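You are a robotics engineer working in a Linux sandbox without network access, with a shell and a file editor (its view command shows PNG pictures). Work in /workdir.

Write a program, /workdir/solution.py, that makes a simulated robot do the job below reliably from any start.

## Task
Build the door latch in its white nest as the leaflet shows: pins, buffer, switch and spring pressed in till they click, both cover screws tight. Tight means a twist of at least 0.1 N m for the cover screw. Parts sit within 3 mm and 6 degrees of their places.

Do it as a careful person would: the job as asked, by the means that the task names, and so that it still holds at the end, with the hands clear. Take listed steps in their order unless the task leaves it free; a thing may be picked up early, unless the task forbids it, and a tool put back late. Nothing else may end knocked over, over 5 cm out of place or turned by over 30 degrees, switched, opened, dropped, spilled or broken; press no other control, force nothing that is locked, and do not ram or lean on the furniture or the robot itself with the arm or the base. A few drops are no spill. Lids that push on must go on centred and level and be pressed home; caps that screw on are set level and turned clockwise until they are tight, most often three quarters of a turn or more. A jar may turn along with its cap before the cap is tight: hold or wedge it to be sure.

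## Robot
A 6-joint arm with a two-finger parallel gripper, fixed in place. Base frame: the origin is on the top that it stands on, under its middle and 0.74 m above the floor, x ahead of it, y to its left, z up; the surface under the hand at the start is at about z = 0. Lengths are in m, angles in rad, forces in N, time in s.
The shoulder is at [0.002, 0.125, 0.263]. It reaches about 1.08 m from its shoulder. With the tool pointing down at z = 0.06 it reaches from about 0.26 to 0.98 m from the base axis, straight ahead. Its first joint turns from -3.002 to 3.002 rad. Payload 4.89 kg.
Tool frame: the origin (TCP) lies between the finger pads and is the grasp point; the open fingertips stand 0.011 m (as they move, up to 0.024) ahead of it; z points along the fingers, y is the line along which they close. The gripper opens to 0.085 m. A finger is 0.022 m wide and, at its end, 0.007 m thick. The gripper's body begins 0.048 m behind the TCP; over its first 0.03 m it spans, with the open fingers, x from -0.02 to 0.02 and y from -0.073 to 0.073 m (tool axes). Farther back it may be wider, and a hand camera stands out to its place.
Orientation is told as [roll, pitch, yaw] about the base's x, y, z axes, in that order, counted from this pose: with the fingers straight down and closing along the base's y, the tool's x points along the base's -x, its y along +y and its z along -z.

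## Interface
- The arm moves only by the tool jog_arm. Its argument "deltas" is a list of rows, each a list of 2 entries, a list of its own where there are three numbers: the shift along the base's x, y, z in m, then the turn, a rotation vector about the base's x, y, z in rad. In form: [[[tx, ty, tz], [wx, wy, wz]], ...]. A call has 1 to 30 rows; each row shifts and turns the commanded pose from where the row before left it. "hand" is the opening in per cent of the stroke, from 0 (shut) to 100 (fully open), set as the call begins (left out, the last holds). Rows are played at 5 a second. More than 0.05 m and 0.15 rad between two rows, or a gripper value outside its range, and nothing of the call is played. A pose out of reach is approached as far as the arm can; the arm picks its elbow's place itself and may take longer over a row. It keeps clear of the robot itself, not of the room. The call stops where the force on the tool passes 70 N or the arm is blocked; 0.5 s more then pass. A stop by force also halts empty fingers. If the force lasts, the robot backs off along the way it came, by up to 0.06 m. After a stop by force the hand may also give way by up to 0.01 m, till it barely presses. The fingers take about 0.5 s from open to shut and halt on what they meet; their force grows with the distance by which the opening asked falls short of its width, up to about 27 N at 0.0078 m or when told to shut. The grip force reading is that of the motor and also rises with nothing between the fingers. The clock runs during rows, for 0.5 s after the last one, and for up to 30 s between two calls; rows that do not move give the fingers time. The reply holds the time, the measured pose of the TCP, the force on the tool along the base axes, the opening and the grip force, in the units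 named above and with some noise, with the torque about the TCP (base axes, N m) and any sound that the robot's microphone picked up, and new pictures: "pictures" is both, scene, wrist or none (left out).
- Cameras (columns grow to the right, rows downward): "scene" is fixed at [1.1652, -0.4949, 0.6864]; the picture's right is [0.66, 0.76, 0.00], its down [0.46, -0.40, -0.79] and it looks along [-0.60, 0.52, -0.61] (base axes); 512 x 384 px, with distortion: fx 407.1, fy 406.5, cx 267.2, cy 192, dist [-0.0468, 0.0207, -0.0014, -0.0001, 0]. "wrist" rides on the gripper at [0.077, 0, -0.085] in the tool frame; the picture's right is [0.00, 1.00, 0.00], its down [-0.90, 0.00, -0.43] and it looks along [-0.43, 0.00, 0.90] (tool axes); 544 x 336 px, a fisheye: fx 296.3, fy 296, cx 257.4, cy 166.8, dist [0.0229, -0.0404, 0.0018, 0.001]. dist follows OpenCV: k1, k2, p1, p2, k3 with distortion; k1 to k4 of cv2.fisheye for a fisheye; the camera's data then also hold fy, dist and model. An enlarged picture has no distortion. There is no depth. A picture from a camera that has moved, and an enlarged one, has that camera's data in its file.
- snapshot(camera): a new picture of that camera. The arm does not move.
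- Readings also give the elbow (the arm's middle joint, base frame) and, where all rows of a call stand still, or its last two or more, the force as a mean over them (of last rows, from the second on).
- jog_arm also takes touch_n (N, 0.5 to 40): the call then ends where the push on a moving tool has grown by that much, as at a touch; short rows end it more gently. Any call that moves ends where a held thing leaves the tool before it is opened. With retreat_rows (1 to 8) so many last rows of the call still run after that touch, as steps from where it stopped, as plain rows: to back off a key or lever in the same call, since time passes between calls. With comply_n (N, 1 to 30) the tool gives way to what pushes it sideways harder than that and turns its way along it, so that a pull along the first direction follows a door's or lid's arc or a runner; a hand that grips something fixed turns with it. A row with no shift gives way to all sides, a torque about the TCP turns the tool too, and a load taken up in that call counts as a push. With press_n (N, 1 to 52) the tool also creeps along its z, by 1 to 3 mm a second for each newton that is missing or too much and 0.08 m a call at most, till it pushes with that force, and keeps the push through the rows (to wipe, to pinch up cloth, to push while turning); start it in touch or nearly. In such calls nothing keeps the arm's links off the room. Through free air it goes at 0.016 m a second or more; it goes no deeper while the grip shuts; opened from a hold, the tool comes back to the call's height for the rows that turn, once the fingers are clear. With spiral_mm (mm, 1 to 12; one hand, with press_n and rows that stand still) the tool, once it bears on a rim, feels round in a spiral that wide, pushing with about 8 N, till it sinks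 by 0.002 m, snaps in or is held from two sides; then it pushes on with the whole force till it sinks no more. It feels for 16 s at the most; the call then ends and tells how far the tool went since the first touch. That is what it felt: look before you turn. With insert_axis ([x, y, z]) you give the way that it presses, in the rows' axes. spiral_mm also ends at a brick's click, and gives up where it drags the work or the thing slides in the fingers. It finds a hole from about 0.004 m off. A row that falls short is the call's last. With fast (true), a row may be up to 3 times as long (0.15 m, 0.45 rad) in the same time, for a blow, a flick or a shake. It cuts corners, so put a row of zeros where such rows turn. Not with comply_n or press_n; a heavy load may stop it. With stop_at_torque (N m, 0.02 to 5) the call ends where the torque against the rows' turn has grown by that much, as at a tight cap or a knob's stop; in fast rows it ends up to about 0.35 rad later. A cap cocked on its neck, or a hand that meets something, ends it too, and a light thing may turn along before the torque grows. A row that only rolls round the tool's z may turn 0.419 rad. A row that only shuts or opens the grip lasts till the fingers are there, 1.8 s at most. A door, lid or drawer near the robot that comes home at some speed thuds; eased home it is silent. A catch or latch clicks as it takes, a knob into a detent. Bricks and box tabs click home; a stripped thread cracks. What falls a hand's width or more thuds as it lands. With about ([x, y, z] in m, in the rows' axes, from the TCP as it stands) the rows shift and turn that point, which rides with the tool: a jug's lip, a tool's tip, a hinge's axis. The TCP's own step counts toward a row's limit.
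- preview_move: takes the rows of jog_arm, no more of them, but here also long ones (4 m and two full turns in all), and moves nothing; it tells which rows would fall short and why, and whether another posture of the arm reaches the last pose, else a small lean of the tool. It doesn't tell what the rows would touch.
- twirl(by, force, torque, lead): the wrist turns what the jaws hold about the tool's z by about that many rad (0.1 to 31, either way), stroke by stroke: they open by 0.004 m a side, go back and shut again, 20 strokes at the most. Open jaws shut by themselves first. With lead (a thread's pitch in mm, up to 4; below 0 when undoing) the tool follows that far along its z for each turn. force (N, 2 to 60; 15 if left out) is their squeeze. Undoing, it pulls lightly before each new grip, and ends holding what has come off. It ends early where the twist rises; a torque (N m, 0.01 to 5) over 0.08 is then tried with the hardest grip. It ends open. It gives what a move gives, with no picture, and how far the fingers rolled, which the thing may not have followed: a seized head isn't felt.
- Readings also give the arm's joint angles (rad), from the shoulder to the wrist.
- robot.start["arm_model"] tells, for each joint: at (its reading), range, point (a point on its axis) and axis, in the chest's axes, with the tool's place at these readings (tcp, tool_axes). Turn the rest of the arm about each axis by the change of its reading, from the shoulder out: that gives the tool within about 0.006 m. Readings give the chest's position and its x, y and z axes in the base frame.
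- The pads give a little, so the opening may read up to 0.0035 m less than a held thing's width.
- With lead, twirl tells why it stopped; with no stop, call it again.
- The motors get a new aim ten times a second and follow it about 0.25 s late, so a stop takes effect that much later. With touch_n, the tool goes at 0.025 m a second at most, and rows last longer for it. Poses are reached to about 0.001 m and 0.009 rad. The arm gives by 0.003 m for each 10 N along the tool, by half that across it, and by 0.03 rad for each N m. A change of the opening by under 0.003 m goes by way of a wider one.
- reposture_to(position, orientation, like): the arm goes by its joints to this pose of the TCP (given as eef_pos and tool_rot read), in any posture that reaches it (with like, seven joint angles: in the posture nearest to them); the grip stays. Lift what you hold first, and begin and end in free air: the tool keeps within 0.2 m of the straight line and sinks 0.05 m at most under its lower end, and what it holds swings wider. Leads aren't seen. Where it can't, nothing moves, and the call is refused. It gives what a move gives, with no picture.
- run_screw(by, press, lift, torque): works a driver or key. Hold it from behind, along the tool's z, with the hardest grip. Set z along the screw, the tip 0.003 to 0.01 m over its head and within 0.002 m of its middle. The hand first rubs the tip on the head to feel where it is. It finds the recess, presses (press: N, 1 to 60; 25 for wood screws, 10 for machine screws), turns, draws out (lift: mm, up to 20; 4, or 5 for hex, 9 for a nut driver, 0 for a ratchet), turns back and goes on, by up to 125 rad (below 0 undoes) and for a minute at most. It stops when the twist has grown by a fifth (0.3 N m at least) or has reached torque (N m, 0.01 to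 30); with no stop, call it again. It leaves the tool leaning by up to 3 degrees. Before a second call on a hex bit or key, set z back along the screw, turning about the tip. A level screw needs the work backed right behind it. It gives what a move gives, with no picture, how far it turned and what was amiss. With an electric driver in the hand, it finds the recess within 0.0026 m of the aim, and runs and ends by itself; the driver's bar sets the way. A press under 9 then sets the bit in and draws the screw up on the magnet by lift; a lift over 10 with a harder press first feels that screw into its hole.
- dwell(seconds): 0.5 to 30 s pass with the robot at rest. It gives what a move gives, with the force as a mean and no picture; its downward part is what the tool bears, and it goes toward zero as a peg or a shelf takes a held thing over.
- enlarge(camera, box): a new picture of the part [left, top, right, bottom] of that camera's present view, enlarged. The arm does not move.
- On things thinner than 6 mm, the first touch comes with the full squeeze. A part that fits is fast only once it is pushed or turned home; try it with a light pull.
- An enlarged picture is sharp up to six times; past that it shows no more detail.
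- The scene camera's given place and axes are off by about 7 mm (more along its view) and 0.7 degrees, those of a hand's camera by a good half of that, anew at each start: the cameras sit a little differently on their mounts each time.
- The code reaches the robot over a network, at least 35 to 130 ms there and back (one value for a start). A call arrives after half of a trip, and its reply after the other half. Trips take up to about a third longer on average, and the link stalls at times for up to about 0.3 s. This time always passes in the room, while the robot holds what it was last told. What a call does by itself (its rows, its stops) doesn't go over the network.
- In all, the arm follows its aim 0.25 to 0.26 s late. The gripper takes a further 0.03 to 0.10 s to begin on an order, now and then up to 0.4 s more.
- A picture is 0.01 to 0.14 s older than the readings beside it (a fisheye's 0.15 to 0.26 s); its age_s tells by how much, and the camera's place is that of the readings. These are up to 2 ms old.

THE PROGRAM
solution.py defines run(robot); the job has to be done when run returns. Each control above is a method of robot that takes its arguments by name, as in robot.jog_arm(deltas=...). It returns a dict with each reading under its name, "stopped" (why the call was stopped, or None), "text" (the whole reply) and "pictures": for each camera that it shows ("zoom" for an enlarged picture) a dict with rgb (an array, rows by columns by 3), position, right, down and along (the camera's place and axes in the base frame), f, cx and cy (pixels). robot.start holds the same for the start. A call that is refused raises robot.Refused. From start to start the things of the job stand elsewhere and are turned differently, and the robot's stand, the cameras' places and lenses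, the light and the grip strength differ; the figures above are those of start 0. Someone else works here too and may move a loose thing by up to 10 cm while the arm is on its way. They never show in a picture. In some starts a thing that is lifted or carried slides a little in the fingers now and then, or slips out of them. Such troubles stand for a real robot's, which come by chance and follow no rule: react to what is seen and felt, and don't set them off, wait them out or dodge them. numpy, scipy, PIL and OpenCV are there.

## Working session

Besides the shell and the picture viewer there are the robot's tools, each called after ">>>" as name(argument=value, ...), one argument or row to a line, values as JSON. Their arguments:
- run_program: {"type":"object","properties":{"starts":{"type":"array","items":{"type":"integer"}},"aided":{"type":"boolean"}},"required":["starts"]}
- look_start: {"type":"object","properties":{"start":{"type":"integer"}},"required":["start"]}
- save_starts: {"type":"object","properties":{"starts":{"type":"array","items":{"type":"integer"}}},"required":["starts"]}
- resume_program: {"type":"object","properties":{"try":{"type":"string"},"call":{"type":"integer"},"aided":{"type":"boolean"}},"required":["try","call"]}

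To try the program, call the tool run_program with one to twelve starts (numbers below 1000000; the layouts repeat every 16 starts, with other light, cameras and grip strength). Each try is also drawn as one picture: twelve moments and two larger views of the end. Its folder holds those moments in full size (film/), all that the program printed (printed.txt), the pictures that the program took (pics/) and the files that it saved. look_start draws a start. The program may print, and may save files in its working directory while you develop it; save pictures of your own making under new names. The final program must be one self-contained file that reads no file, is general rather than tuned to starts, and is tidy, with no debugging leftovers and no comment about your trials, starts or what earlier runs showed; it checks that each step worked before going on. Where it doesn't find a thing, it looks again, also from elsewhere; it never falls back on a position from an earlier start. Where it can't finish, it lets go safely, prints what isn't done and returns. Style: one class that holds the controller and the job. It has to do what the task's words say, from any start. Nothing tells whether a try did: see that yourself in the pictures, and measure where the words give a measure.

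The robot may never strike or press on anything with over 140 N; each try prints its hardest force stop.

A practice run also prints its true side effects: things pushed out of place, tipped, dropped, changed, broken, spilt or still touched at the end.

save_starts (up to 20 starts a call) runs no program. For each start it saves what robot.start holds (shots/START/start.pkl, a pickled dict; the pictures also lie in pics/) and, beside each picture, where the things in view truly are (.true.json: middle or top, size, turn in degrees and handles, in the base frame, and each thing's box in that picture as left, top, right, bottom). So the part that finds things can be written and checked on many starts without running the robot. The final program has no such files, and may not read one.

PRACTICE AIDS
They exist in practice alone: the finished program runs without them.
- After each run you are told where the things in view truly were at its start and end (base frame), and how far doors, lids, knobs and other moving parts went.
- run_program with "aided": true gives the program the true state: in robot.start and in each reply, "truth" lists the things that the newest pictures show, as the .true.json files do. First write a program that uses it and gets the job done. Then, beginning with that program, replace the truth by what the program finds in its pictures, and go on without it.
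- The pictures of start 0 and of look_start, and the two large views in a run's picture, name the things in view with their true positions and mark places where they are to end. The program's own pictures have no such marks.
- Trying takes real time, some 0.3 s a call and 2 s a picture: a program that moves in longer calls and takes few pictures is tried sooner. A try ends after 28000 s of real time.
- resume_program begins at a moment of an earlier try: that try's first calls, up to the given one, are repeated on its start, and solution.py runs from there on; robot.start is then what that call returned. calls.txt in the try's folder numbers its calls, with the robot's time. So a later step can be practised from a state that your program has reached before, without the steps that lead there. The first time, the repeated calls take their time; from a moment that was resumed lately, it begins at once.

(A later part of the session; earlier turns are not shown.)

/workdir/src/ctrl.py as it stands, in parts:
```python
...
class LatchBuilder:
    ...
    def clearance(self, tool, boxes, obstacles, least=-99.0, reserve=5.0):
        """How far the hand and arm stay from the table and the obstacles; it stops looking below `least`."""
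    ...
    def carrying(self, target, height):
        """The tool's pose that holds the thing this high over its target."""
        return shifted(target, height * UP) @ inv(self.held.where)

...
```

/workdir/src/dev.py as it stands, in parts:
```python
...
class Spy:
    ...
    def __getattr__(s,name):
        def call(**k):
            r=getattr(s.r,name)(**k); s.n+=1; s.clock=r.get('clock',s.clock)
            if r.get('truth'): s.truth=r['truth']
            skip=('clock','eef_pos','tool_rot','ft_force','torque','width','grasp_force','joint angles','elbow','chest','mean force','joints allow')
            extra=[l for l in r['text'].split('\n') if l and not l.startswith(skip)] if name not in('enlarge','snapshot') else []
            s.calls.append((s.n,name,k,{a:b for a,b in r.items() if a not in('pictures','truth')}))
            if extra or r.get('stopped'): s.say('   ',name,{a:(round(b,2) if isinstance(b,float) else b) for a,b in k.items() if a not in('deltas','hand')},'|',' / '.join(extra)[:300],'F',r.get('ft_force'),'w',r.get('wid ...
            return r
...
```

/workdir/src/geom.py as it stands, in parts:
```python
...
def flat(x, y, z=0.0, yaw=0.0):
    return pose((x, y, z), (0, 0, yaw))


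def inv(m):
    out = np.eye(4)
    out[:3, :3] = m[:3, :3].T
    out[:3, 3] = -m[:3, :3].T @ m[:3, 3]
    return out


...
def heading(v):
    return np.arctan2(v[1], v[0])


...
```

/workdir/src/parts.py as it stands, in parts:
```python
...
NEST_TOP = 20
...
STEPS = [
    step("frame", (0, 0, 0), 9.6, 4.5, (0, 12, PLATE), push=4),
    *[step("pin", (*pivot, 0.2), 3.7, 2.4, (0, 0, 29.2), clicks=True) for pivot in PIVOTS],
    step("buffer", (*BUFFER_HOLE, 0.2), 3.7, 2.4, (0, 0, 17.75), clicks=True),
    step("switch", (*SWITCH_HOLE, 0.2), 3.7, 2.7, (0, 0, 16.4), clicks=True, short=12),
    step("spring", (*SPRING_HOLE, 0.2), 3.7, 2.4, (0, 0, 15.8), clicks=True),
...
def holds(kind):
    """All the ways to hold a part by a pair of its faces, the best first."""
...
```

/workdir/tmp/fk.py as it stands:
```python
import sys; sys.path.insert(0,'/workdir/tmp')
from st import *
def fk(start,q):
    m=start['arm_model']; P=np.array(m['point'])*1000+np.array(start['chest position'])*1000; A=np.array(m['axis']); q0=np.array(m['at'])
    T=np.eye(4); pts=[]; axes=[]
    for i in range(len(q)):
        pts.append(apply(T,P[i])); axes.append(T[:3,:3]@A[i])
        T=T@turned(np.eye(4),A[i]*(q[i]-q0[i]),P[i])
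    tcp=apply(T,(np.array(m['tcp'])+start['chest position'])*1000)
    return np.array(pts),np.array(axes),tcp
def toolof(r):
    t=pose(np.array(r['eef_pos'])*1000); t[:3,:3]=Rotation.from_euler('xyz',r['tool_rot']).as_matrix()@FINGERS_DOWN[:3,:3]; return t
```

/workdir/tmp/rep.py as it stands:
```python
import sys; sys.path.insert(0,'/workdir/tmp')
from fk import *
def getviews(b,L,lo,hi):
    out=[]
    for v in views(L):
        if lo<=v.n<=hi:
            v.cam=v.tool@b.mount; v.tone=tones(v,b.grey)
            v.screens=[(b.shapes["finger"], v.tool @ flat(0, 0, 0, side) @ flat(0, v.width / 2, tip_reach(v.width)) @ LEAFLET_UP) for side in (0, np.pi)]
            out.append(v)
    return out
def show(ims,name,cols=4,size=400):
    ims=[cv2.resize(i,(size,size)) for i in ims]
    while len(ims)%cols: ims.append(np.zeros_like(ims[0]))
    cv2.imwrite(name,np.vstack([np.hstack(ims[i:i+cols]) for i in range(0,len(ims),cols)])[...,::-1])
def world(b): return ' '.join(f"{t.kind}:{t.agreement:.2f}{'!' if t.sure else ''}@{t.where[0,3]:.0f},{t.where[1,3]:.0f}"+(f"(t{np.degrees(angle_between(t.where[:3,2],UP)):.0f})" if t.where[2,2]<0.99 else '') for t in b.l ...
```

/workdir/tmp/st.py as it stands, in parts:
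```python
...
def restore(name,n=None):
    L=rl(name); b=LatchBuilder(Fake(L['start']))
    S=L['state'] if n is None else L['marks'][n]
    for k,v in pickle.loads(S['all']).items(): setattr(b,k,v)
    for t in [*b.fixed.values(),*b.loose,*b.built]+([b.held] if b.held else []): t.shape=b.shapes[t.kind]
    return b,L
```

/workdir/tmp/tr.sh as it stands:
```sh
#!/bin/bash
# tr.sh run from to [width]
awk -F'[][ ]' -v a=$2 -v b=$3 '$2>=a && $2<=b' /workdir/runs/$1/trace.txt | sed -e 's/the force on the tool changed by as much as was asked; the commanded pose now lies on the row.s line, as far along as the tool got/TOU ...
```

View /workdir/tmp/a.png

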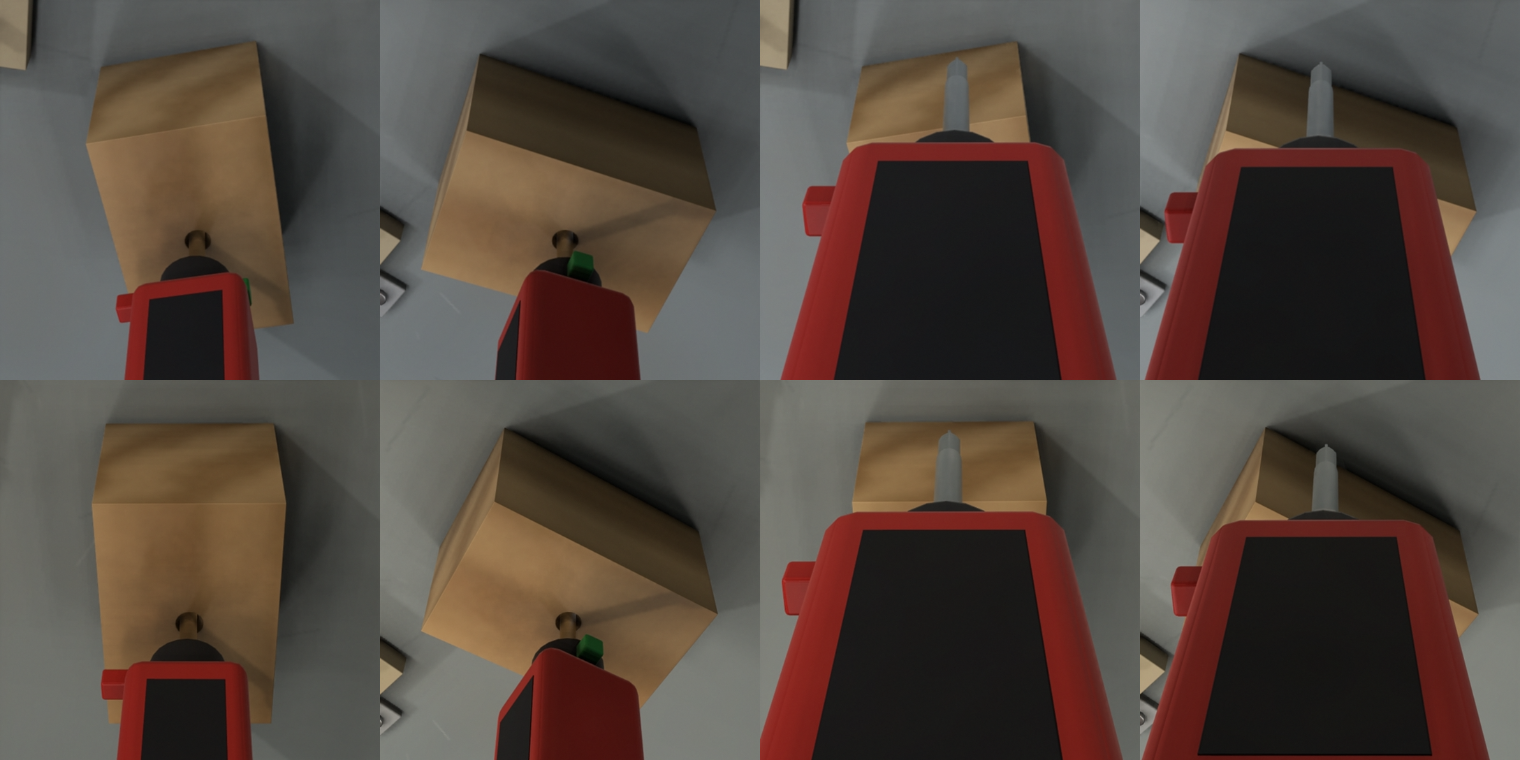

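```bash
cd /workdir; sed -i "s/^s.*XXXX//" tmp/tr.sh; python3 - <<'E'
import re
s=open('/workdir/src/dev.py').read()
s=s.replace("'mean force','joints allow')","'mean force','joints allow','stops so far')")
open('/workdir/src/dev.py','w').write(s)
E
grep -n "70 N" runs/036_start30/trace.txt | head -3 | cut -c1-400; tmp/tr.sh 036_start30 0 30 250 | head -30
```

```text
83:[186 379s]     jog_arm {} | stops so far: 1, the hardest at 70 N / stopped in row 1: the force on the tool passed its limit at 70 N (the readings are from after the stop); the commanded pose is now the measured one F [0.0, 0.5, 0.8] w 0.021
84:[187 381s]     jog_arm {} | stops so far: 1, the hardest at 70 N F [-0.7, -0.4, 0.3] w 0.0179
86:[188 382s]     jog_arm {} | stops so far: 1, the hardest at 70 N F [-0.4, -0.2, -1.4] w 0.0179
[27 56s] survey 599.72 220.08 0.11 /0.0 -0.0 -0.0; [stand, nest, leaflet, tray, tool] frame:0.84 switch:0.75 spring:0.80(t12) claw:0.83 pawl:0.92 lever:0.89 cover:0.86 pin:0.67 buffer:0.90 pin:0.70 screw:0.52 screw:0.49 cpu57
[27 56s] MARK find frame real 236 cpu 59
[29 91s] find frame 553.78 38.77 -0.01 /0.0 -0.0 23.3; 0.82 
[29 91s] plan frame 1 (-0.2, 0.00 40.30 29.27 /0.0 180.0 0.0;, 12.4) 
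```

```bash
cd /workdir; tmp/tr.sh 036_start30 160 200 250 | grep -v "stops so far: 1, the hardest at 70 N F"; cat > tmp/u2.py <<'E'
import sys; sys.path.insert(0,'/workdir/tmp')
from rep import *
b,L=restore('036_start30',None)
for c in L['calls']:
    if 180<=c[0]<=190 and c[1]=='jog_arm':
        r=c[3]; print(c[0],len(c[2]['deltas']),{k:v for k,v in c[2].items() if k!='deltas'},r['eef_pos'],r['tool_rot'],r['ft_force'],r['width'],r['grasp_force'],r.get('stopped'))
E
python3 tmp/u2.py
```

```text
[163 342s] close_on True 11.8 11.6 -0.31 -0.16 -0.22 /0.1 0.2 -0.2; 
[164 344s] pick True 11.8 
[166 350s] look_at_hold 0.56 -0.09 0.35 /0.1 2.1 0.2; 0.91 
[174 361s] move True 8 (0.4, 0.4, 1.2)
[175 362s]  {press_n: 6.0} | heard: snap F [-0.6, -1.0, 1.5] w 0.0118
[175 362s] lower True 0.38 -0.03 -0.38 /0.2 0.4 0.1; [-0.6 -1.   1.5] True 
[178 365s] inspect -0.10 0.02 0.02 /0.3 0.8 0.6; {centre: [0.643, 0.206, 0.028], yaw: 1.0, tilt: 0, foot_top_z: [0.02, 0.036]} 
[178 365s] sits True 
[178 365s] set_in True 
[178 365s] install DONE spring real 554 cpu 75 cpu3
[178 365s] MARK find claw real 554 cpu 75
[180 370s] find claw 231.88 240.08 0.01 /-0.0 -0.0 55.7; 0.91 
[180 370s] plan claw 1 (2.3, 2.57 -3.06 34.59 /76.1 163.1 0.0;, 27) 
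[185 378s]  {touch_n: 6} | row 3: TOUCH F [0.2, -0.4, 1.1] w 0.0272
[185 378s] move False 1 (0.6, 0.6, 0.45)
[186 379s]  {} | stops so far: 1, the hardest at 70 N / row 1: the force on the tool passed its limit at 70 N (the readings are from after the stop) F [0.0, 0.5, 0.8] w 0.021
[187 381s] close_on True 17.9 18 0.25 0.52 0.49 /-0.0 0.0 0.1; 
[188 382s] pick True 17.9 
[190 386s] look_at_hold -1.28 0.05 -0.78 /-0.5 -0.5 0.1; 0.72 
[193 398s]  {press_n: 7, spiral_mm: 2.5} | went: [-0.0007, 0.0003, 0.0] / stops so far: 1, the hardest at 70 N / row 3: SANK F [-0.6, -0.9, 0.4] w 0.0179
[193 398s] lower True -0.62 0.35 0.76 /-0.2 -1.0 -0.0; [-0.6 -0.9  0.4] False 
[196 401s] inspect -0.04 0.24 -0.04 /-0.4 0.7 -1.8; {centre: [0.587, 0.211, 0.034], yaw: -2.0, tilt: 1, foot_top_z: [0.026, 0.043]} 
[196 401s] sits True 
[196 401s] set_in True 
[196 401s] install DONE claw real 608 cpu 77 cpu2
[196 401s] MARK find pawl real 608 cpu 77
[198 406s] find pawl 386.00 458.34 -0.00 /-0.0 0.0 -51.8; 0.88 
[198 406s] plan pawl 1 (4.0, 0.00 0.00 29.46 /113.3 -139.9 -0.0;, 30.6) 
181 10 {'hand': 31.76470588235294} [0.2347, 0.244, 0.0756] [0.0, 0.002, 0.103] [0.4, -0.9, -0.4] 0.0272 0.1 None
183 5 {'hand': 31.76470588235294, 'touch_n': 6} [0.2356, 0.2414, 0.063] [-0.005, -0.005, 0.103] [0.2, 0.6, 0.0] 0.0272 0.0 None
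184 8 {'hand': 31.76470588235294, 'touch_n': 4} [0.2365, 0.2404, 0.0352] [-0.002, 0.004, 0.103] [-0.8, -0.1, -0.2] 0.0272 0.0 None
185 3 {'hand': 31.76470588235294, 'touch_n': 6} [0.2353, 0.2409, 0.0337] [0.0, 0.004, 0.103] [0.2, -0.4, 1.1] 0.0272 0.0 stopped in row 3: the force on the tool changed by as much as was asked; the commanded pose now lies on the row's line, as far along as the tool got
186 3 {'hand': 19.411764705882355} [0.2354, 0.241, 0.034] [-0.002, 0.0, 0.103] [0.0, 0.5, 0.8] 0.021 0.0 stopped in row 1: the force on the tool passed its limit at 70 N (the readings are from after the stop); the commanded pose is now the measured one
187 3 {'hand': 0.0} [0.2353, 0.241, 0.0341] [0.0, 0.0, 0.103] [-0.7, -0.4, 0.3] 0.0179 26.3 None
188 5 {'hand': 0.0} [0.2345, 0.2401, 0.0702] [-0.002, 0.002, 0.103] [-0.4, -0.2, -1.4] 0.0179 26.2 None
189 15 {'hand': 0.0} [0.5761, 0.2099, 0.098] [-0.002, 0.003, -0.874] [0.5, 0.4, -1.2] 0.0179 26.3 None
```

```bash
cd /workdir; for s in 24 27 25; do echo == $s; tmp/tr.sh 036_start$s 0 9999 200 | grep -v "MARK\|sits True\|set_in True\|engage\|stroke False" | (if [ $s = 25 ]; then sed -n '/DONE switch/,$p'; else cat; fi) | head -48; done
```

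```text
== 24
[27 51s] survey 230.13 -600.00 -0.00 /-0.0 0.0 90.1; [stand, nest, leaflet, tray, tool] frame:0.83 switch:0.68 spring:0.77(t12) claw:0.55 pawl:0.72 lever:0.77 cover:0.63 pin:0.30(t98) pin:0.76 pin:0.7
[31 90s] find frame 349.53 -619.92 -0.01 /0.0 0.0 105.3; 0.85 
[31 90s] plan frame 1 (16.1, 55.60 18.12 33.57 /-142.4 99.7 12.5;, 22) cpu8
[37 112s] close_on True 12.4 13 0.09 0.48 0.13 /-0.0 -0.1 -0.1; 
[38 114s] pick True 13.5 
[38 114s] travel failed 212.00 -544.41 77.02 /174.9 30.9 -15.3;
[38 114s] lower False -19.22 -118.69 15.83 /0.2 0.0 15.3; [ 0.8  0.  -3.7] False 
[39 116s] travel failed 390.90 -361.82 53.42 /78.6 151.9 -6.9;
[39 116s] travel failed 381.42 -333.07 53.42 /116.1 127.3 -10.2;
[39 116s] travel failed 413.49 -381.97 53.42 /36.4 166.3 -3.2;
[41 124s]  {touch_n: 3} | row 3: TOUCH F [-0.7, 1.3, -3.3] w 0.0129
[43 128s] set_down None 
[43 128s] put_aside None 
[43 128s] set_in False 
[47 136s] find frame 349.21 -619.04 0.56 /-0.2 0.3 105.6; 0.8 cpu3
[47 136s] plan frame 1 (16.2, 52.00 17.48 33.57 /-122.0 -122.0 -10.7;, 22) cpu8
[55 159s] close_on True 12.8 13 -0.90 0.16 -0.01 /-0.2 -0.1 0.3; 
[56 161s] pick True 12.8 
[58 163s] look_at_hold 0.00 0.00 -0.00 /0.0 0.0 0.0; 0.16 
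[62 188s]  {press_n: 7, spiral_mm: 2.5} | went: [0.0018, -0.0035, -0.0043] F [2.4, -0.9, 2.3] w 0.0126
[62 188s] lower True -4.46 2.42 -1.77 /2.0 0.1 -3.4; [ 2.4 -0.9  2.3] False 
[69 201s] inspect False {centre: [0.213, -0.609, 0.032], yaw: 72.0, tilt: 0, foot_top_z: [0.02, 0.043]} 
[69 201s] sits False 
[69 201s] set_in False cpu2
[79 253s] search frame 0 switch:0.68 claw:0.55 pawl:0.78 lever:0.74 pin:0.30(t98) pin:0.76 pin:0.73 screw:0.59 buffer:0.38(t127) screw:0.30(t131) buffer:0.38(t34) screw:0.55(t77) screw:0.37(t77) buffe
[99 318s] search frame 1 claw:0.83 pawl:0.73 lever:0.56 pin:0.30(t98) frame:0.76 switch:0.66 spring:0.72(t90) pin:0.80 screw:0.55 pin:0.75 pin:0.70 buffer:0.82 buffer:0.52(t90) screw:0.40 buffer:0.40(
[103 343s] find frame 213.91 -608.41 19.15 /-0.6 -0.3 71.9; 0.78 cpu82
[103 343s] plan frame 1 (16.9, 52.00 22.80 34.28 /-116.4 116.4 20.5;, 22) cpu7
[111 366s] close_on True 12.5 13 -0.08 0.36 -0.44 /-0.2 0.3 -0.1; 
[112 367s] pick True 12.5 
[112 367s] travel failed 207.33 -548.03 78.32 /177.3 0.1 -31.3;
[112 367s] lower False -7.63 16.29 34.85 /-0.8 0.2 -18.0; [-0.6  0.3 -3.7] False 
[113 369s] travel failed 393.61 -362.98 54.95 /103.4 127.3 -17.5;
[113 369s] travel failed 383.19 -335.43 54.95 /135.2 98.0 -22.9;
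[113 369s] travel failed 473.03 -375.94 54.95 /-16.6 159.9 3.0;
[115 378s]  {touch_n: 3} | row 3: TOUCH F [0.6, 0.9, -2.6] w 0.0125
[117 382s] set_down None 
[117 382s] put_aside None 
[117 382s] set_in False 
[121 392s] find frame 212.00 -610.10 19.09 /0.1 0.2 72.0; 0.82 cpu5
[121 392s] plan frame 1 (17.7, 49.64 21.51 38.97 /-136.7 -95.7 -24.1;, 22) cpu10
[128 419s] close_on True 12.6 13 -0.61 0.29 0.16 /-0.0 0.2 0.4; 
[129 420s] pick True 13.2 
[129 420s] travel failed 209.05 -550.57 82.22 /-27.7 -157.8 -4.9;
[129 420s] lower False -9.95 19.47 35.05 /0.4 0.0 -18.6; [ 0.2  0.5 -1.9] False 
[130 422s] travel failed 435.28 -276.19 58.86 /-52.5 -151.8 -9.1;
[130 422s] travel failed 462.67 -281.11 58.86 /-91.0 -134.6 -16.0;
[130 422s] travel failed 409.11 -285.62 58.86 /-11.3 -159.5 -1.8;
== 27
[25 57s] survey 233.19 -615.02 -0.03 /-0.0 0.0 135.1; [stand, nest, leaflet, tray, tool] frame:0.91 switch:0.76 spring:0.76(t12) claw:0.79 pawl:0.86 lever:0.90 cover:0.73 buffer:0.88 pin:0.34(t98) pin
[27 90s] find frame 472.47 -793.20 -0.01 /0.0 0.0 37.1; 0.86 
[27 90s] plan frame 1 (5.9, -10.28 40.30 30.76 /177.3 -0.0 31.3;, 12.4) 
[33 102s] close_on True 3.9 3.4 0.06 0.38 -0.26 /-0.3 -0.4 0.2; 
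[34 104s] pick True 3.9 
[34 104s] travel failed 212.02 -650.84 74.59 /-61.6 -148.9 -10.9;
[34 104s] lower False -295.70 -44.34 15.54 /0.3 0.3 -98.1; [-0.1 -1.3 -3.2] False 
[35 106s] travel failed 300.37 -439.30 51.02 /-108.4 -123.0 -19.1;
[35 106s] travel failed 313.21 -456.59 51.02 /-71.8 -144.8 -12.7;
[35 106s] travel failed 297.90 -417.91 51.02 /-139.2 -92.5 -24.5;
[37 115s]  {touch_n: 3} | row 4: TOUCH F [0.1, 0.1, -3.3] w 0.0039
[39 118s] set_down None 
[39 118s] put_aside None 
[39 118s] set_in False 
[41 122s] find frame 473.39 -792.85 0.15 /-0.3 0.3 37.0; 0.91 
[41 122s] plan frame 1 (6.1, -10.28 40.30 30.76 /0.0 160.0 0.0;, 12.4) 
[46 133s] close_on True 4.1 3.4 -0.29 -0.27 -0.30 /-0.1 0.1 -0.2; 
[47 134s] pick True 4.1 
[47 134s] travel failed 211.88 -650.69 74.71 /-157.2 65.0 27.7;
[47 134s] lower False -296.19 -43.14 15.08 /0.4 0.5 -97.7; [ 0.1  0.  -3.8] False 
[48 136s] travel failed 365.28 -391.71 51.65 /72.2 145.1 -12.8;
[48 136s] travel failed 377.90 -409.15 51.65 /108.9 123.2 -19.0;
[48 136s] travel failed 380.12 -430.56 51.65 /139.7 92.6 -24.3;
[50 145s]  {touch_n: 3} | row 4: TOUCH F [-0.8, -0.1, -2.1] w 0.0041
[52 148s] set_down None 
[52 148s] put_aside None 
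[52 148s] set_in False 
[54 153s] find frame 473.60 -791.92 -0.01 /-0.5 0.4 37.4; 0.89 
[54 153s] plan frame 1 (8.9, -10.28 40.30 30.76 /177.3 -0.0 31.3;, 12.4) cpu2
[61 167s] close_on True 4.0 3.4 -0.51 -0.27 -0.17 /-0.1 0.1 -0.1; 
[62 168s] pick True 4.0 
[62 168s] travel failed 212.38 -651.19 74.32 /-61.6 -148.9 -10.9;
[62 168s] lower False -294.93 -44.51 15.47 /0.1 0.6 -97.5; [-0.2  0.2 -2.8] False 
[63 170s] travel failed 300.36 -439.77 51.41 /-108.5 -123.7 -19.0;
[63 170s] travel failed 313.43 -457.00 51.41 /-71.8 -145.4 -12.7;
[63 170s] travel failed 297.66 -418.30 51.41 /-139.5 -93.2 -24.2;
[65 179s]  {touch_n: 3} | row 2: TOUCH F [-0.2, -0.5, -2.4] w 0.004
[67 182s] set_down None 
[67 182s] put_aside None 
[67 182s] set_in False 
[69 186s] find frame 473.12 -791.35 0.22 /-0.6 0.2 37.6; 0.87 
[69 186s] plan frame 1 (9.1, -10.28 40.30 30.76 /0.0 160.0 0.0;, 12.4) cpu2
[75 199s] close_on True 4.0 3.4 0.37 -0.41 -0.03 /0.1 0.0 0.3; 
[76 201s] pick True 4.0 
[76 201s] travel failed 212.25 -651.06 74.23 /-157.2 65.0 27.7;
[76 201s] lower False -293.90 -43.91 14.21 /0.2 0.4 -97.8; [ 0.6  0.1 -3.7] False 
[77 203s] travel failed 377.77 -408.24 51.17 /108.3 123.8 -19.2;
[77 203s] travel failed 364.71 -390.99 51.17 /71.5 145.5 -13.0;
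== 25
[140 304s] install DONE switch real 543 cpu 81 cpu5
[144 314s] find spring 608.27 262.75 5.79 /0.6 -127.0 -127.0; 0.76 cpu2
[144 314s] plan spring 1 None 
[144 314s] plan spring 12 None 
[144 314s] plan spring 2 None 
[144 314s] plan spring 2 None 
[144 314s] plan spring 2 None 
[144 314s] plan spring 2 None 
[144 314s] plan spring 2 (4.3, -6.90 21.16 7.85 /90.0 -0.5 0.5;, np.float64(24.856666219814088)) 
[150 330s] close_on True 15.5 15.856666219814088 -0.14 0.04 -0.05 /-0.2 0.2 0.3; 
[151 332s] pick True 15.5 
[153 338s]  {touch_n: 3} | row 10: TOUCH F [0.3, 0.4, 0.9] w 0.0155
[155 341s] set_down None 
[155 341s] restage None cpu3
[159 349s] find spring 476.81 101.94 5.78 /-51.4 -91.7 91.7; 0.71 cpu2
[159 349s] plan spring 1 None 
[159 349s] plan spring 12 None 
[159 349s] plan spring 12 (17.3, -8.07 -25.05 19.19 /-84.2 -82.7 -57.4;, np.float64(35.49007291430854)) cpu2
[167 368s] close_on True 26.4 26.49007291430854 -0.03 -0.61 -0.29 /-0.2 0.1 -0.2; 
[168 370s] pick True 26.4 
[170 376s]  {touch_n: 3} | row 11: TOUCH F [0.2, -0.2, 0.8] w 0.0264
[172 380s] set_down None 
[172 380s] restage None cpu4
[176 388s] find spring 471.37 96.69 15.82 /124.0 130.0 -0.5; 0.77 cpu2
[176 388s] plan spring 1 None 
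[176 388s] plan spring 12 None cpu3
[176 388s] plan spring 2 None cpu2
[176 388s] plan spring 2 (35.2, 9.16 -0.00 -7.53 /-90.0 0.0 155.9;, 20.6) cpu2
[184 410s] close_on True 11.9 11.6 -0.12 -0.01 -0.27 /-0.3 -0.3 -0.0; 
[185 411s] pick True 11.9 
[187 419s]  {touch_n: 3} | row 11: TOUCH F [-0.2, 0.0, 0.1] w 0.0119
[189 422s] set_down None 
[189 422s] restage None cpu7
[193 429s] find spring 462.42 89.22 21.37 /-127.2 -0.1 -127.2; 0.72 cpu2
[193 429s] plan spring 1 None 
[193 429s] plan spring 12 (8.3, 8.60 -0.00 28.89 /-173.9 0.0 46.6;, 20.6) 
[200 445s] close_on True 12.1 11.6 0.23 -0.12 -0.46 /-0.1 0.1 0.1; 
[201 447s] pick True 12.1 
[203 453s]  {touch_n: 3} | row 11: TOUCH F [0.2, -0.9, -0.2] w 0.0121
[205 456s] set_down None 
[205 456s] restage None 
[209 464s] find spring 460.80 89.71 0.36 /18.2 -0.0 178.8; 0.71 cpu2
[209 464s] plan spring 1 (4.0, 0.00 0.00 36.20 /180.0 -0.0 0.0;, 20.6) 
[215 477s] close_on True 12.0 11.6 0.36 0.63 0.40 /0.2 0.1 0.4; 
[216 479s] pick True 12.0 
[217 483s]  {} | row 20: the held thing left the tool F [0.4, 0.1, -0.4] w 0.0
[217 483s] lower SLIPPED 532.22 207.71 0.00 /0.0 0.0 -46.5; 534.30 207.70 79.60 /164.0 -70.4 -3.9;
[218 485s] set_in False 
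```

```bash
cd /workdir; tmp/tr.sh 036_start25 217 400 330 | cut -c1-330; cat > tmp/u3.py <<'E'
import sys; sys.path.insert(0,'/workdir/tmp')
from rep import *
b,L=restore('036_start27',27)
print({k:(t.where[:3,3].round(),np.degrees(heading(t.where[:3,0])).round()) for k,t in b.fixed.items()})
part=[t for t in b.loose if t.kind=='frame'][0]
step=STEPS[0]
seat=b.fixed['nest'].where@flat(0,0,NEST_TOP)@step.seat
plan=b.plan(part,[seat],[h for h in holds('frame') if h.tool[2,2]<0])
c=[c for c in L['calls'] if c[0]==34][0]
b.tool=toolof(c[3]); b.reply=c[3]; b.width=3.9; b.opening=0
b.loose=[t for t in b.loose if t is not part]
b.held=Bag(kind='frame',shape=part.shape,where=inv(plan.hold.tool),width=3.4,spare=4.5)
goal=b.carrying(seat,23.6)
obstacles,boxes=b.obstacles(),b.boxes()
print(boxes[-1])
print([b.clearance(e,boxes,obstacles,reserve=0) for e in (b.tool,goal)])
print([b.clearance(e,boxes[:-1],obstacles,reserve=0) for e in (b.tool,goal)])
E
python3 tmp/u3.py
```

```text
[217 483s]  {} | row 20: the held thing left the tool F [0.4, 0.1, -0.4] w 0.0
[217 483s] lower SLIPPED 532.22 207.71 0.00 /0.0 0.0 -46.5; 534.30 207.70 79.60 /164.0 -70.4 -3.9;
[218 485s] set_in False 
[218 485s] MARK find spring real 728 cpu 107
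[228 512s] search spring 0 claw:0.63 pawl:0.76 lever:0.87 cover:0.78 screw:0.71! spring:0.55(t90) screw:0.49 screw:0.35 cpu2
[232 523s] find spring 481.65 176.93 0.69 /5.6 -26.2 -120.4; 0.63 cpu9
[232 523s] plan spring 1 (4.1, 0.00 0.00 36.20 /0.0 180.0 0.0;, 20.6) 
[235 535s] pick False 20.6 
[235 535s] MARK find spring real 780 cpu 117
[241 552s] search spring 0 claw:0.63 pawl:0.85 lever:0.87 cover:0.81 screw:0.71! screw:0.49 spring:0.79(t22) 
[261 594s] search spring 1 claw:0.84 pawl:0.73 lever:0.86 cover:0.85 spring:0.54(t22) screw:0.61 screw:0.59 cpu4
[293 668s] search spring 2 claw:0.86 pawl:0.66 lever:0.90 cover:0.77 spring:0.54(t22) screw:0.50 screw:0.51(t180) cpu9
[297 684s] find UNFINISHED no spring was found
[297 684s] install UNFINISHED no spring was found
[299 687s] END real 919 cpu 142Traceback (most recent call last):
  File "/workdir/tmp/u3.py", line 3, in <module>
    b,L=restore('036_start27',27)
        ~~~~~~~^^^^^^^^^^^^^^^^^^
  File "/workdir/tmp/st.py", line 8, in restore
    S=L['state'] if n is None else L['marks'][n]
                                   ~~~~~~~~~~^^^
KeyError: 27
```

```bash
cd /workdir; sed -i "s/restore('036_start27',27)/restore('036_start27',25)/" tmp/u3.py; python3 tmp/u3.py; cat > tmp/u4.py <<'E'
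import sys; sys.path.insert(0,'/workdir/tmp')
from rep import *
b,L=restore('036_start25',None)
V=getviews(b,L,205,242)
print([v.n for v in V])
show([v.rgb for v in V[:15]],'tmp/a.png',5,310)
for v in V:
    print(v.n,[ (t['centre'],t['tilt'],t['yaw']) for t in v.truth if 'spring' in t['name']])
E
python3 tmp/u4.py
```

```text
{'stand': (array([0., 0., 0.]), np.float64(0.0)), 'nest': (array([ 233., -615.,   -0.]), np.float64(135.0)), 'leaflet': (array([ -98., -762.,    0.]), np.float64(-141.0)), 'tray': (array([ 102., -413.,   -0.]), np.float64(135.0)), 'tool': (array([  10., -495.,    0.]), np.float64(170.0))}
(array([-61.94,   0.  ,  -9.2 ]), array([61.98, 82.3 , 54.65]), 0)
[np.float64(-4.656108089218051), np.float64(-0.8)]
[np.float64(41.21577110741474), np.float64(29.19126826104952)]
[207, 209, 211, 220, 222, 224, 226, 228, 230, 232, 235, 237, 239, 241]
207 [([0.47, 0.09, 0.007], 11, 180.0)]
209 [([0.47, 0.09, 0.007], 11, 180.0)]
211 [([0.47, 0.09, 0.007], 11, 180.0)]
220 [([0.482, 0.188, 0.007], 43, -129.0)]
222 [([0.482, 0.188, 0.007], 43, -129.0)]
224 [([0.482, 0.188, 0.007], 43, -129.0)]
226 [([0.482, 0.188, 0.007], 43, -129.0)]
228 [([0.482, 0.188, 0.007], 43, -129.0)]
230 [([0.482, 0.188, 0.007], 43, -129.0)]
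232 [([0.482, 0.188, 0.007], 43, -129.0)]
235 [([0.482, 0.188, 0.007], 43, -129.0)]
237 [([0.482, 0.188, 0.007], 43, -129.0)]
239 [([0.482, 0.188, 0.007], 43, -129.0)]
241 [([0.482, 0.188, 0.007], 43, -129.0)]
```

View /workdir/tmp/a.png

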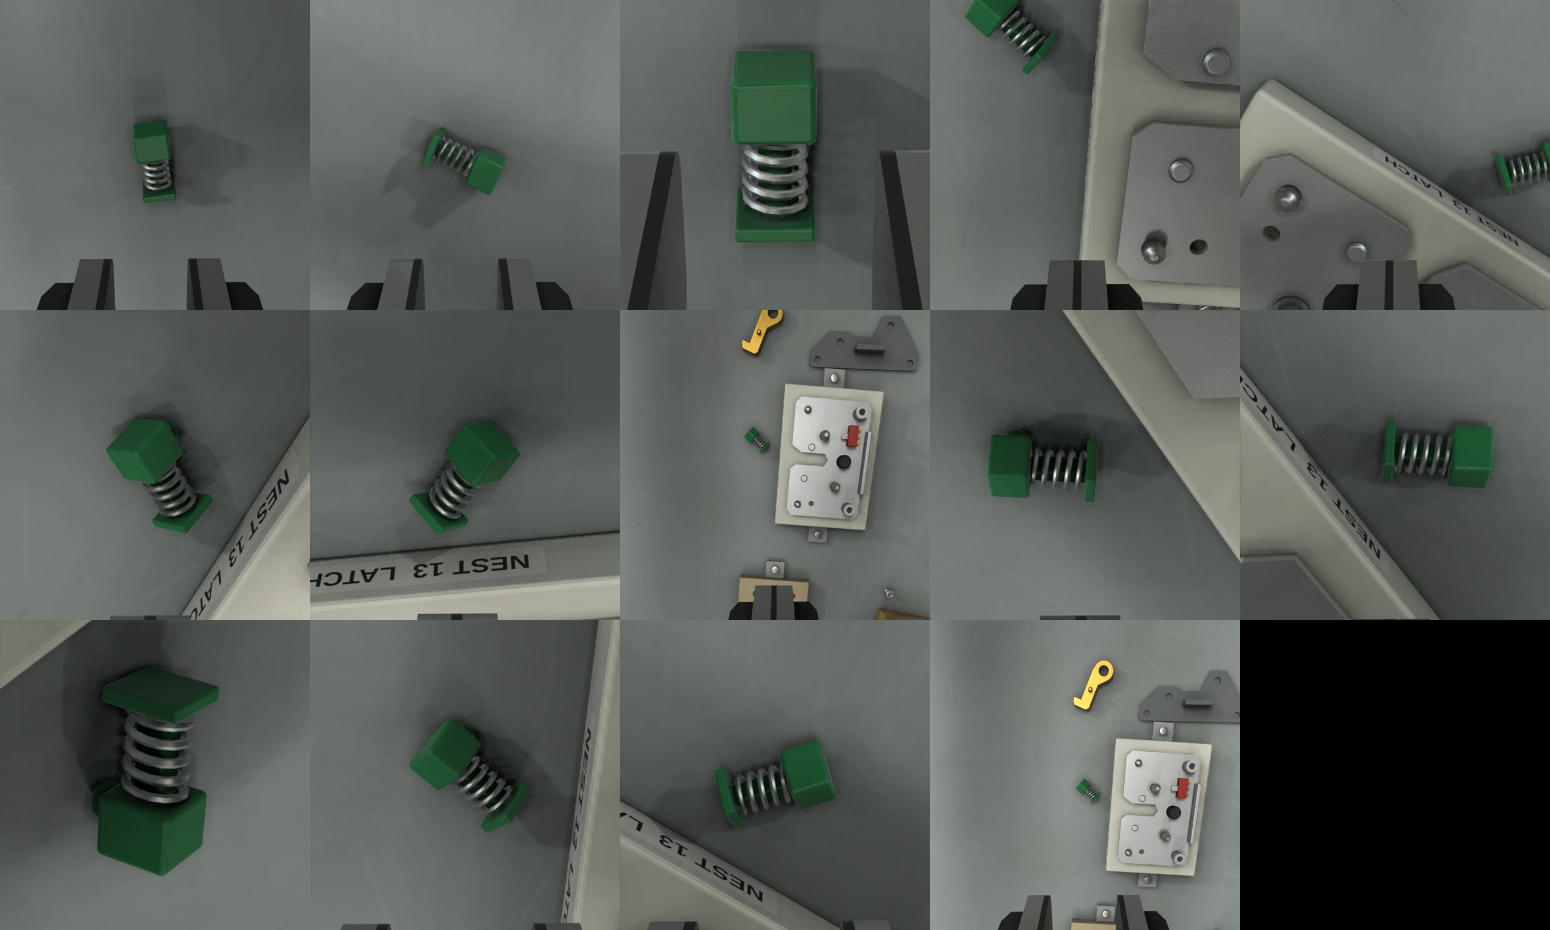

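```bash
cd /workdir; grep -H "left the tool" runs/*/trace.txt | cut -c1-200; echo; grep -H "passed its limit" runs/*/trace.txt | cut -c1-150; echo; grep -h "look_at_hold" runs/03[3-6]*/trace.txt | awk '{d=sqrt($4*$4+$5*$5+$6*$6); if (d>2.5) print}' | wc -l;  grep -H "look_at_hold" runs/03[3-6]*/trace.txt | awk '{d=sqrt($4*$4+$5*$5+$6*$6); if (d>2.5) print}' | cut -c1-120; grep -B2 -H "close_on" runs/03[5-6]*/trace.txt | grep -c "TOUCH\|changed by"; grep -c "close_on" runs/03[5-6]*/trace.txt | tr '\n' ' '
```

```text
runs/034_start12/trace.txt:[209 408s]     jog_arm {} | stopped in row 7: the held thing left the tool; the commanded pose is now the measured one F [0.1, 0.1, 0.3] w 0.0
runs/034_start12/trace.txt:[312 606s]     jog_arm {} | stopped in row 6: the held thing left the tool; the commanded pose is now the measured one F [0.3, -0.3, -0.4] w 0.0001
runs/034_start12/trace.txt:[418 887s]     jog_arm {'press_n': 7, 'insert_axis': [0, 0, -1], 'spiral_mm': 3} | the tool went since the first touch: [0.0, -0.0049, -0.0035] / stopped in row 3: the held 
runs/034_start3/trace.txt:[40 120s]     jog_arm {} | stopped in row 28: the held thing left the tool; the commanded pose is now the measured one F [-0.5, 0.3, 0.0] w 0.0
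runs/034_start3/trace.txt:[51 142s]     jog_arm {} | stopped in row 1: the held thing left the tool; the commanded pose is now the measured one F [-0.1, -0.3, 0.4] w 0.0
runs/034_start3/trace.txt:[181 398s]     jog_arm {} | stopped in row 10: the held thing left the tool; the commanded pose is now the measured one F [-0.3, 0.5, -0.3] w 0.0003
runs/034_start6/trace.txt:[35 102s]     jog_arm {} | stopped in row 6: the held thing left the tool; the commanded pose is now the measured one F [-0.6, -1.0, 0.3] w 0.0
runs/035_start10/trace.txt:[110 239s]     jog_arm {} | stopped in row 15: the held thing left the tool; the commanded pose is now the measured one F [-1.2, -0.2, -0.7] w 0.0
runs/036_start25/trace.txt:[217 483s]     jog_arm {} | stopped in row 20: the held thing left the tool; the commanded pose is now the measured one F [0.4, 0.1, -0.4] w 0.0
runs/036_start30/trace.txt:[559 1118s]     jog_arm {} | heard: thud, thud / stops so far: 1, the hardest at 70 N / stopped in row 15: the held thing left the tool; the commanded pose is now the measur

runs/036_start30/trace.txt:[186 379s]     jog_arm {} | stops so far: 1, the hardest at 70 N / stopped in row 1: the force on the tool passed its limit

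14
runs/034_start12/trace.txt:[341 683s] look_at_hold -4.55 0.08 -3.69 /-0.5 -17.2 -0.1; 6.21 
runs/034_start12/trace.txt:[554 1224s] look_at_hold 1.96 1.73 -0.04 /-0.7 0.7 0.9; 2.62 
runs/034_start12/trace.txt:[559 1230s] look_at_hold 2.58 0.42 -0.05 /-0.2 0.8 0.9; 2.62 
runs/034_start12/trace.txt:[617 1370s] look_at_hold -3.46 -0.18 -1.20 /0.1 -1.3 -0.2; 3.67 
runs/034_start3/trace.txt:[38 110s] look_at_hold -0.64 0.14 8.52 /-0.6 -0.3 -0.1; 9.31 cpu2
runs/034_start3/trace.txt:[63 168s] look_at_hold -0.58 0.42 5.98 /-1.1 -0.3 -0.0; 7.12 cpu2
runs/035_start10/trace.txt:[427 1044s] look_at_hold 0.09 -0.01 4.13 /0.0 0.0 0.2; 0.85 
runs/035_start10/trace.txt:[478 1165s] look_at_hold -1.07 0.07 2.85 /-0.0 -0.4 0.1; 0.84 
runs/035_start10/trace.txt:[545 1314s] look_at_hold -0.47 0.82 4.18 /-0.3 -0.2 0.1; 0.84 
runs/036_start30/trace.txt:[383 754s] look_at_hold 0.32 -0.03 3.75 /0.0 -0.3 0.0; 0.86 
runs/036_start30/trace.txt:[428 834s] look_at_hold -4.44 0.22 6.36 /-0.0 -2.1 0.2; 0.86 
runs/036_start31/trace.txt:[401 805s] look_at_hold -5.22 -0.00 2.28 /0.0 -0.9 0.0; 0.75 
runs/036_start31/trace.txt:[465 913s] look_at_hold -5.99 -0.29 3.13 /-0.1 -1.0 0.7; 0.75 
runs/036_start31/trace.txt:[469 920s] look_at_hold -3.31 0.02 -1.65 /-0.1 -1.2 0.2; 0.85 
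5
runs/035_start1/trace.txt:13 runs/035_start10/trace.txt:15 runs/035_start5/trace.txt:7 runs/035_start9/trace.txt:8 runs/036_start20/trace.txt:16 runs/036_start23/trace.txt:21 runs/036_start24/trace.txt:6 runs/036_start25/trace.txt:10 runs/036_start27/trace.txt:11 runs/036_start29/trace.txt:15 runs/036_start30/trace.txt:13 runs/036_start31/trace.txt:13 
```

```bash
cd /workdir; grep -h "\] plan " runs/03[5-6]*/trace.txt | grep -v None | sed 's/np.float64//' | awk '{print $4,$5,$6,$7,$8,$9,$10,$11,$12,$13}' | sort | awk '{k=$1; if (k!=p) printf "\n%s:",k; p=k; printf " %s z%s",$3,$6}' | cut -c1-900; echo; grep -A3 -H "\] plan " runs/03[5-6]*/trace.txt | grep -B2 -A1 "changed by" | cut -c1-150 | head -40
```

```text
buffer: (15.9, z24.08 (25.4, z9.50 (0.3, z30.67 (0.4, z30.67 (0.4, z30.67 (0.4, z30.67 (0.4, z30.67 (0.4, z30.67 (0.4, z30.67 (0.9, z28.67 (0.9, z28.67 (4.7, z32.37 (12.5, z18.71 (37.8, z-4.98
claw: (1.0, z34.59 (1.1, z34.59 (1.2, z34.59 (1.2, z34.59 (1.5, z34.59 (10.4, z36.77 (2.3, z34.59 (7.3, z36.63
cover: (-0.1, z29.13 (-0.2, z29.13 (-0.2, z29.13 (-0.2, z29.13 (-0.2, z29.13 (0.7, z29.13 (5.6, z30.10 (8.3, z28.84 (8.5, z30.10 (8.6, z28.05
frame: (-0.1, z29.27 (-0.1, z29.27 (-0.1, z29.27 (-0.1, z29.27 (-0.2, z29.27 (-0.2, z29.27 (-0.2, z29.27 (-0.2, z29.27 (-0.2, z29.27 (0.1, z29.27 (11.1, z30.24 (11.5, z29.10 (11.9, z30.76 (12.1, z30.76 (12.3, z29.10 (12.5, z30.62 (13.2, z35.19 (14.3, z34.96 (14.3, z34.96 (14.9, z30.76 (14.9, z34.96 (15.1, z34.96 (16.1, z33.57 (16.2, z33.57 (16.9, z34.28 (16.9, z34.28 (17.7, z38.97 (18.8, z38.89 (5.1, z30.24 (5.9, z30.76 (6.1, z30.76 (8.1, z30.24 (8.9, z30.76 (9.1, z30.76
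lever: (4.6, z26.11 (4.7, z26.11 (4.7, z26.11 (4.8, z26.11 (4.8, z26.11 (5.2, z26.11 (5.6, z26.11
pawl: (4.0, z29.46 (4.0, z29.46 (4.0, z29.46 (4.1, z29.46 (4.1, z29.46 (4.2, z29.46 (4.7, z29.46
pin: (-0.2, z33.20 (-0.2, z33.20 (-0.2, z33.20 (-0.2, z33.20 (-0.2, z33.20 (-0.2, z33.20 (-0.2, z33.20 (-0.2, z33.20 (-0.3, z33.20 (-0.3, z33.20 (-0.3, z33.20 (-0.3, z33.20 (-0.3, z33.20 (-0.3, z33.20 (-0.3, z33.20 (-0.3, z33.20 (-0.3, z33.20 (-0.3, z33.20 (0.7, z33.20 (1.9, z33.20
screw: (0.9, z31.70 (0.9, z31.70 (0.9, z31.70 (0.9, z31.70 (0.9, z31.70 (0.9, z31.70 (0.9, z31.70 (0.9, z31.70 (1.0, z31.70 (1.4, z31.70 (1.5, z33.70 (1.8, z33.70 (4.6, z38.20 (5.8, z34.68
spring: (22.7, z32.24 (3.1, z36.20 (3.1, z36.20 (3.1, z36.20 (3.1, z36.20 (3.3, z36.20 (3.4, z36.20 (3.6, z36.20 (4.0, z36.20 (4.1, z36.20 (5.8, z36.20 (17.3, z19.19 (23.7, z31.59 (24.3, z31.59 (24.5, z31.59 (24.5, z31.59 (24.5, z31.59 (24.6, z31.59 (24.6, z31.59 (24.6, z31.59 (24.6, z31.59 (24.6, z31.59 (24.6, z31.59 (8.3, z28.89 (21.4, z13.50 (35.2, z-7.53 (4.3, z7.85 (4.3, z7.87 (42.2, z-2.68
switch: (3.9, z35.16 (3.9, z35.16 (3.9, z35.16 (4.0, z35.16 (4.0, z35.16 (4.0, z35.16 (4.0, z35.16 (4.0, z35.16 (4.1, z35.16 (4.1, z35.16

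runs/035_start10/trace.txt-[129 297s] close_on True 14.9 15 0.39 -0.10 0.35 /-0.1 -0.2 0.3; 
runs/035_start10/trace.txt-[130 298s] pick True 14.9 
runs/035_start10/trace.txt-[132 306s]     jog_arm {'touch_n': 3} | stopped in row 11: the force on the tool changed by as much as was asked; the comma
--
--
--
runs/035_start5/trace.txt:[29 87s] plan frame 1 (-0.2, '0.00 40.30 29.27 /0.0 180.0 0.0;', 12.4) 
runs/035_start5/trace.txt-[33 96s]     jog_arm {'touch_n': 4} | stopped in row 8: the force on the tool changed by as much as was asked; the commanded
runs/035_start5/trace.txt-[34 97s] close_on True 4.0 3.4 -0.05 -0.90 0.75 /0.0 0.1 -0.1; 
--
runs/035_start9/trace.txt-[160 345s] close_on True 15.5 15.83359866108367 -0.35 -0.49 0.32 /-0.1 0.2 0.1; 
runs/035_start9/trace.txt-[161 347s] pick True 15.5 
runs/035_start9/trace.txt-[163 353s]     jog_arm {'touch_n': 3} | stopped in row 10: the force on the tool changed by as much as was asked; the comman
--
--
--
runs/036_start20/trace.txt:[239 499s] plan cover 1 (8.3, '-12.57 17.05 28.84 /0.0 150.0 0.0;', 14.5) 
runs/036_start20/trace.txt-[243 508s]     jog_arm {'touch_n': 4} | stopped in row 8: the force on the tool changed by as much as was asked; the comman
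runs/036_start20/trace.txt-[245 511s] close_on True 5.9 5.5 -0.62 1.41 -1.13 /0.2 -0.0 -0.1; 
--
--
runs/036_start20/trace.txt:[253 530s] plan cover 1 (8.5, '1.86 17.05 30.10 /-0.0 -160.0 -0.0;', 14.5) 
runs/036_start20/trace.txt-[257 538s]     jog_arm {'touch_n': 4} | stopped in row 8: the force on the tool changed by as much as was asked; the comman
runs/036_start20/trace.txt-[259 541s] close_on True 5.8 5.5 -0.05 -0.68 0.05 /-0.1 -0.1 0.1; 
--
--
runs/036_start23/trace.txt:[29 91s] plan frame 1 (5.1, '5.84 40.30 30.24 /-0.0 -160.0 -0.0;', 12.4) 
runs/036_start23/trace.txt-[33 100s]     jog_arm {'touch_n': 4} | stopped in row 8: the force on the tool changed by as much as was asked; the command
runs/036_start23/trace.txt-[34 101s] close_on True 4.0 3.4 -0.49 -0.67 -0.46 /-0.1 -0.0 -0.3; 
--
--
runs/036_start23/trace.txt:[42 120s] plan frame 1 (8.1, '5.84 40.30 30.24 /-0.0 -160.0 -0.0;', 12.4) 
runs/036_start23/trace.txt-[46 130s]     jog_arm {'touch_n': 4} | stopped in row 8: the force on the tool changed by as much as was asked; the command
runs/036_start23/trace.txt-[47 131s] close_on True 3.9 3.4 -0.67 -0.28 -0.01 /-0.0 0.0 -0.1; 
--
runs/036_start23/trace.txt-[257 647s] close_on True 14.6 15 -0.02 -0.31 -0.21 /-0.2 -0.0 0.2; 
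runs/036_start23/trace.txt-[258 649s] pick True 14.6 
runs/036_start23/trace.txt-[260 656s]     jog_arm {'touch_n': 3} | stopped in row 11: the force on the tool changed by as much as was asked; the comma
--
--
```

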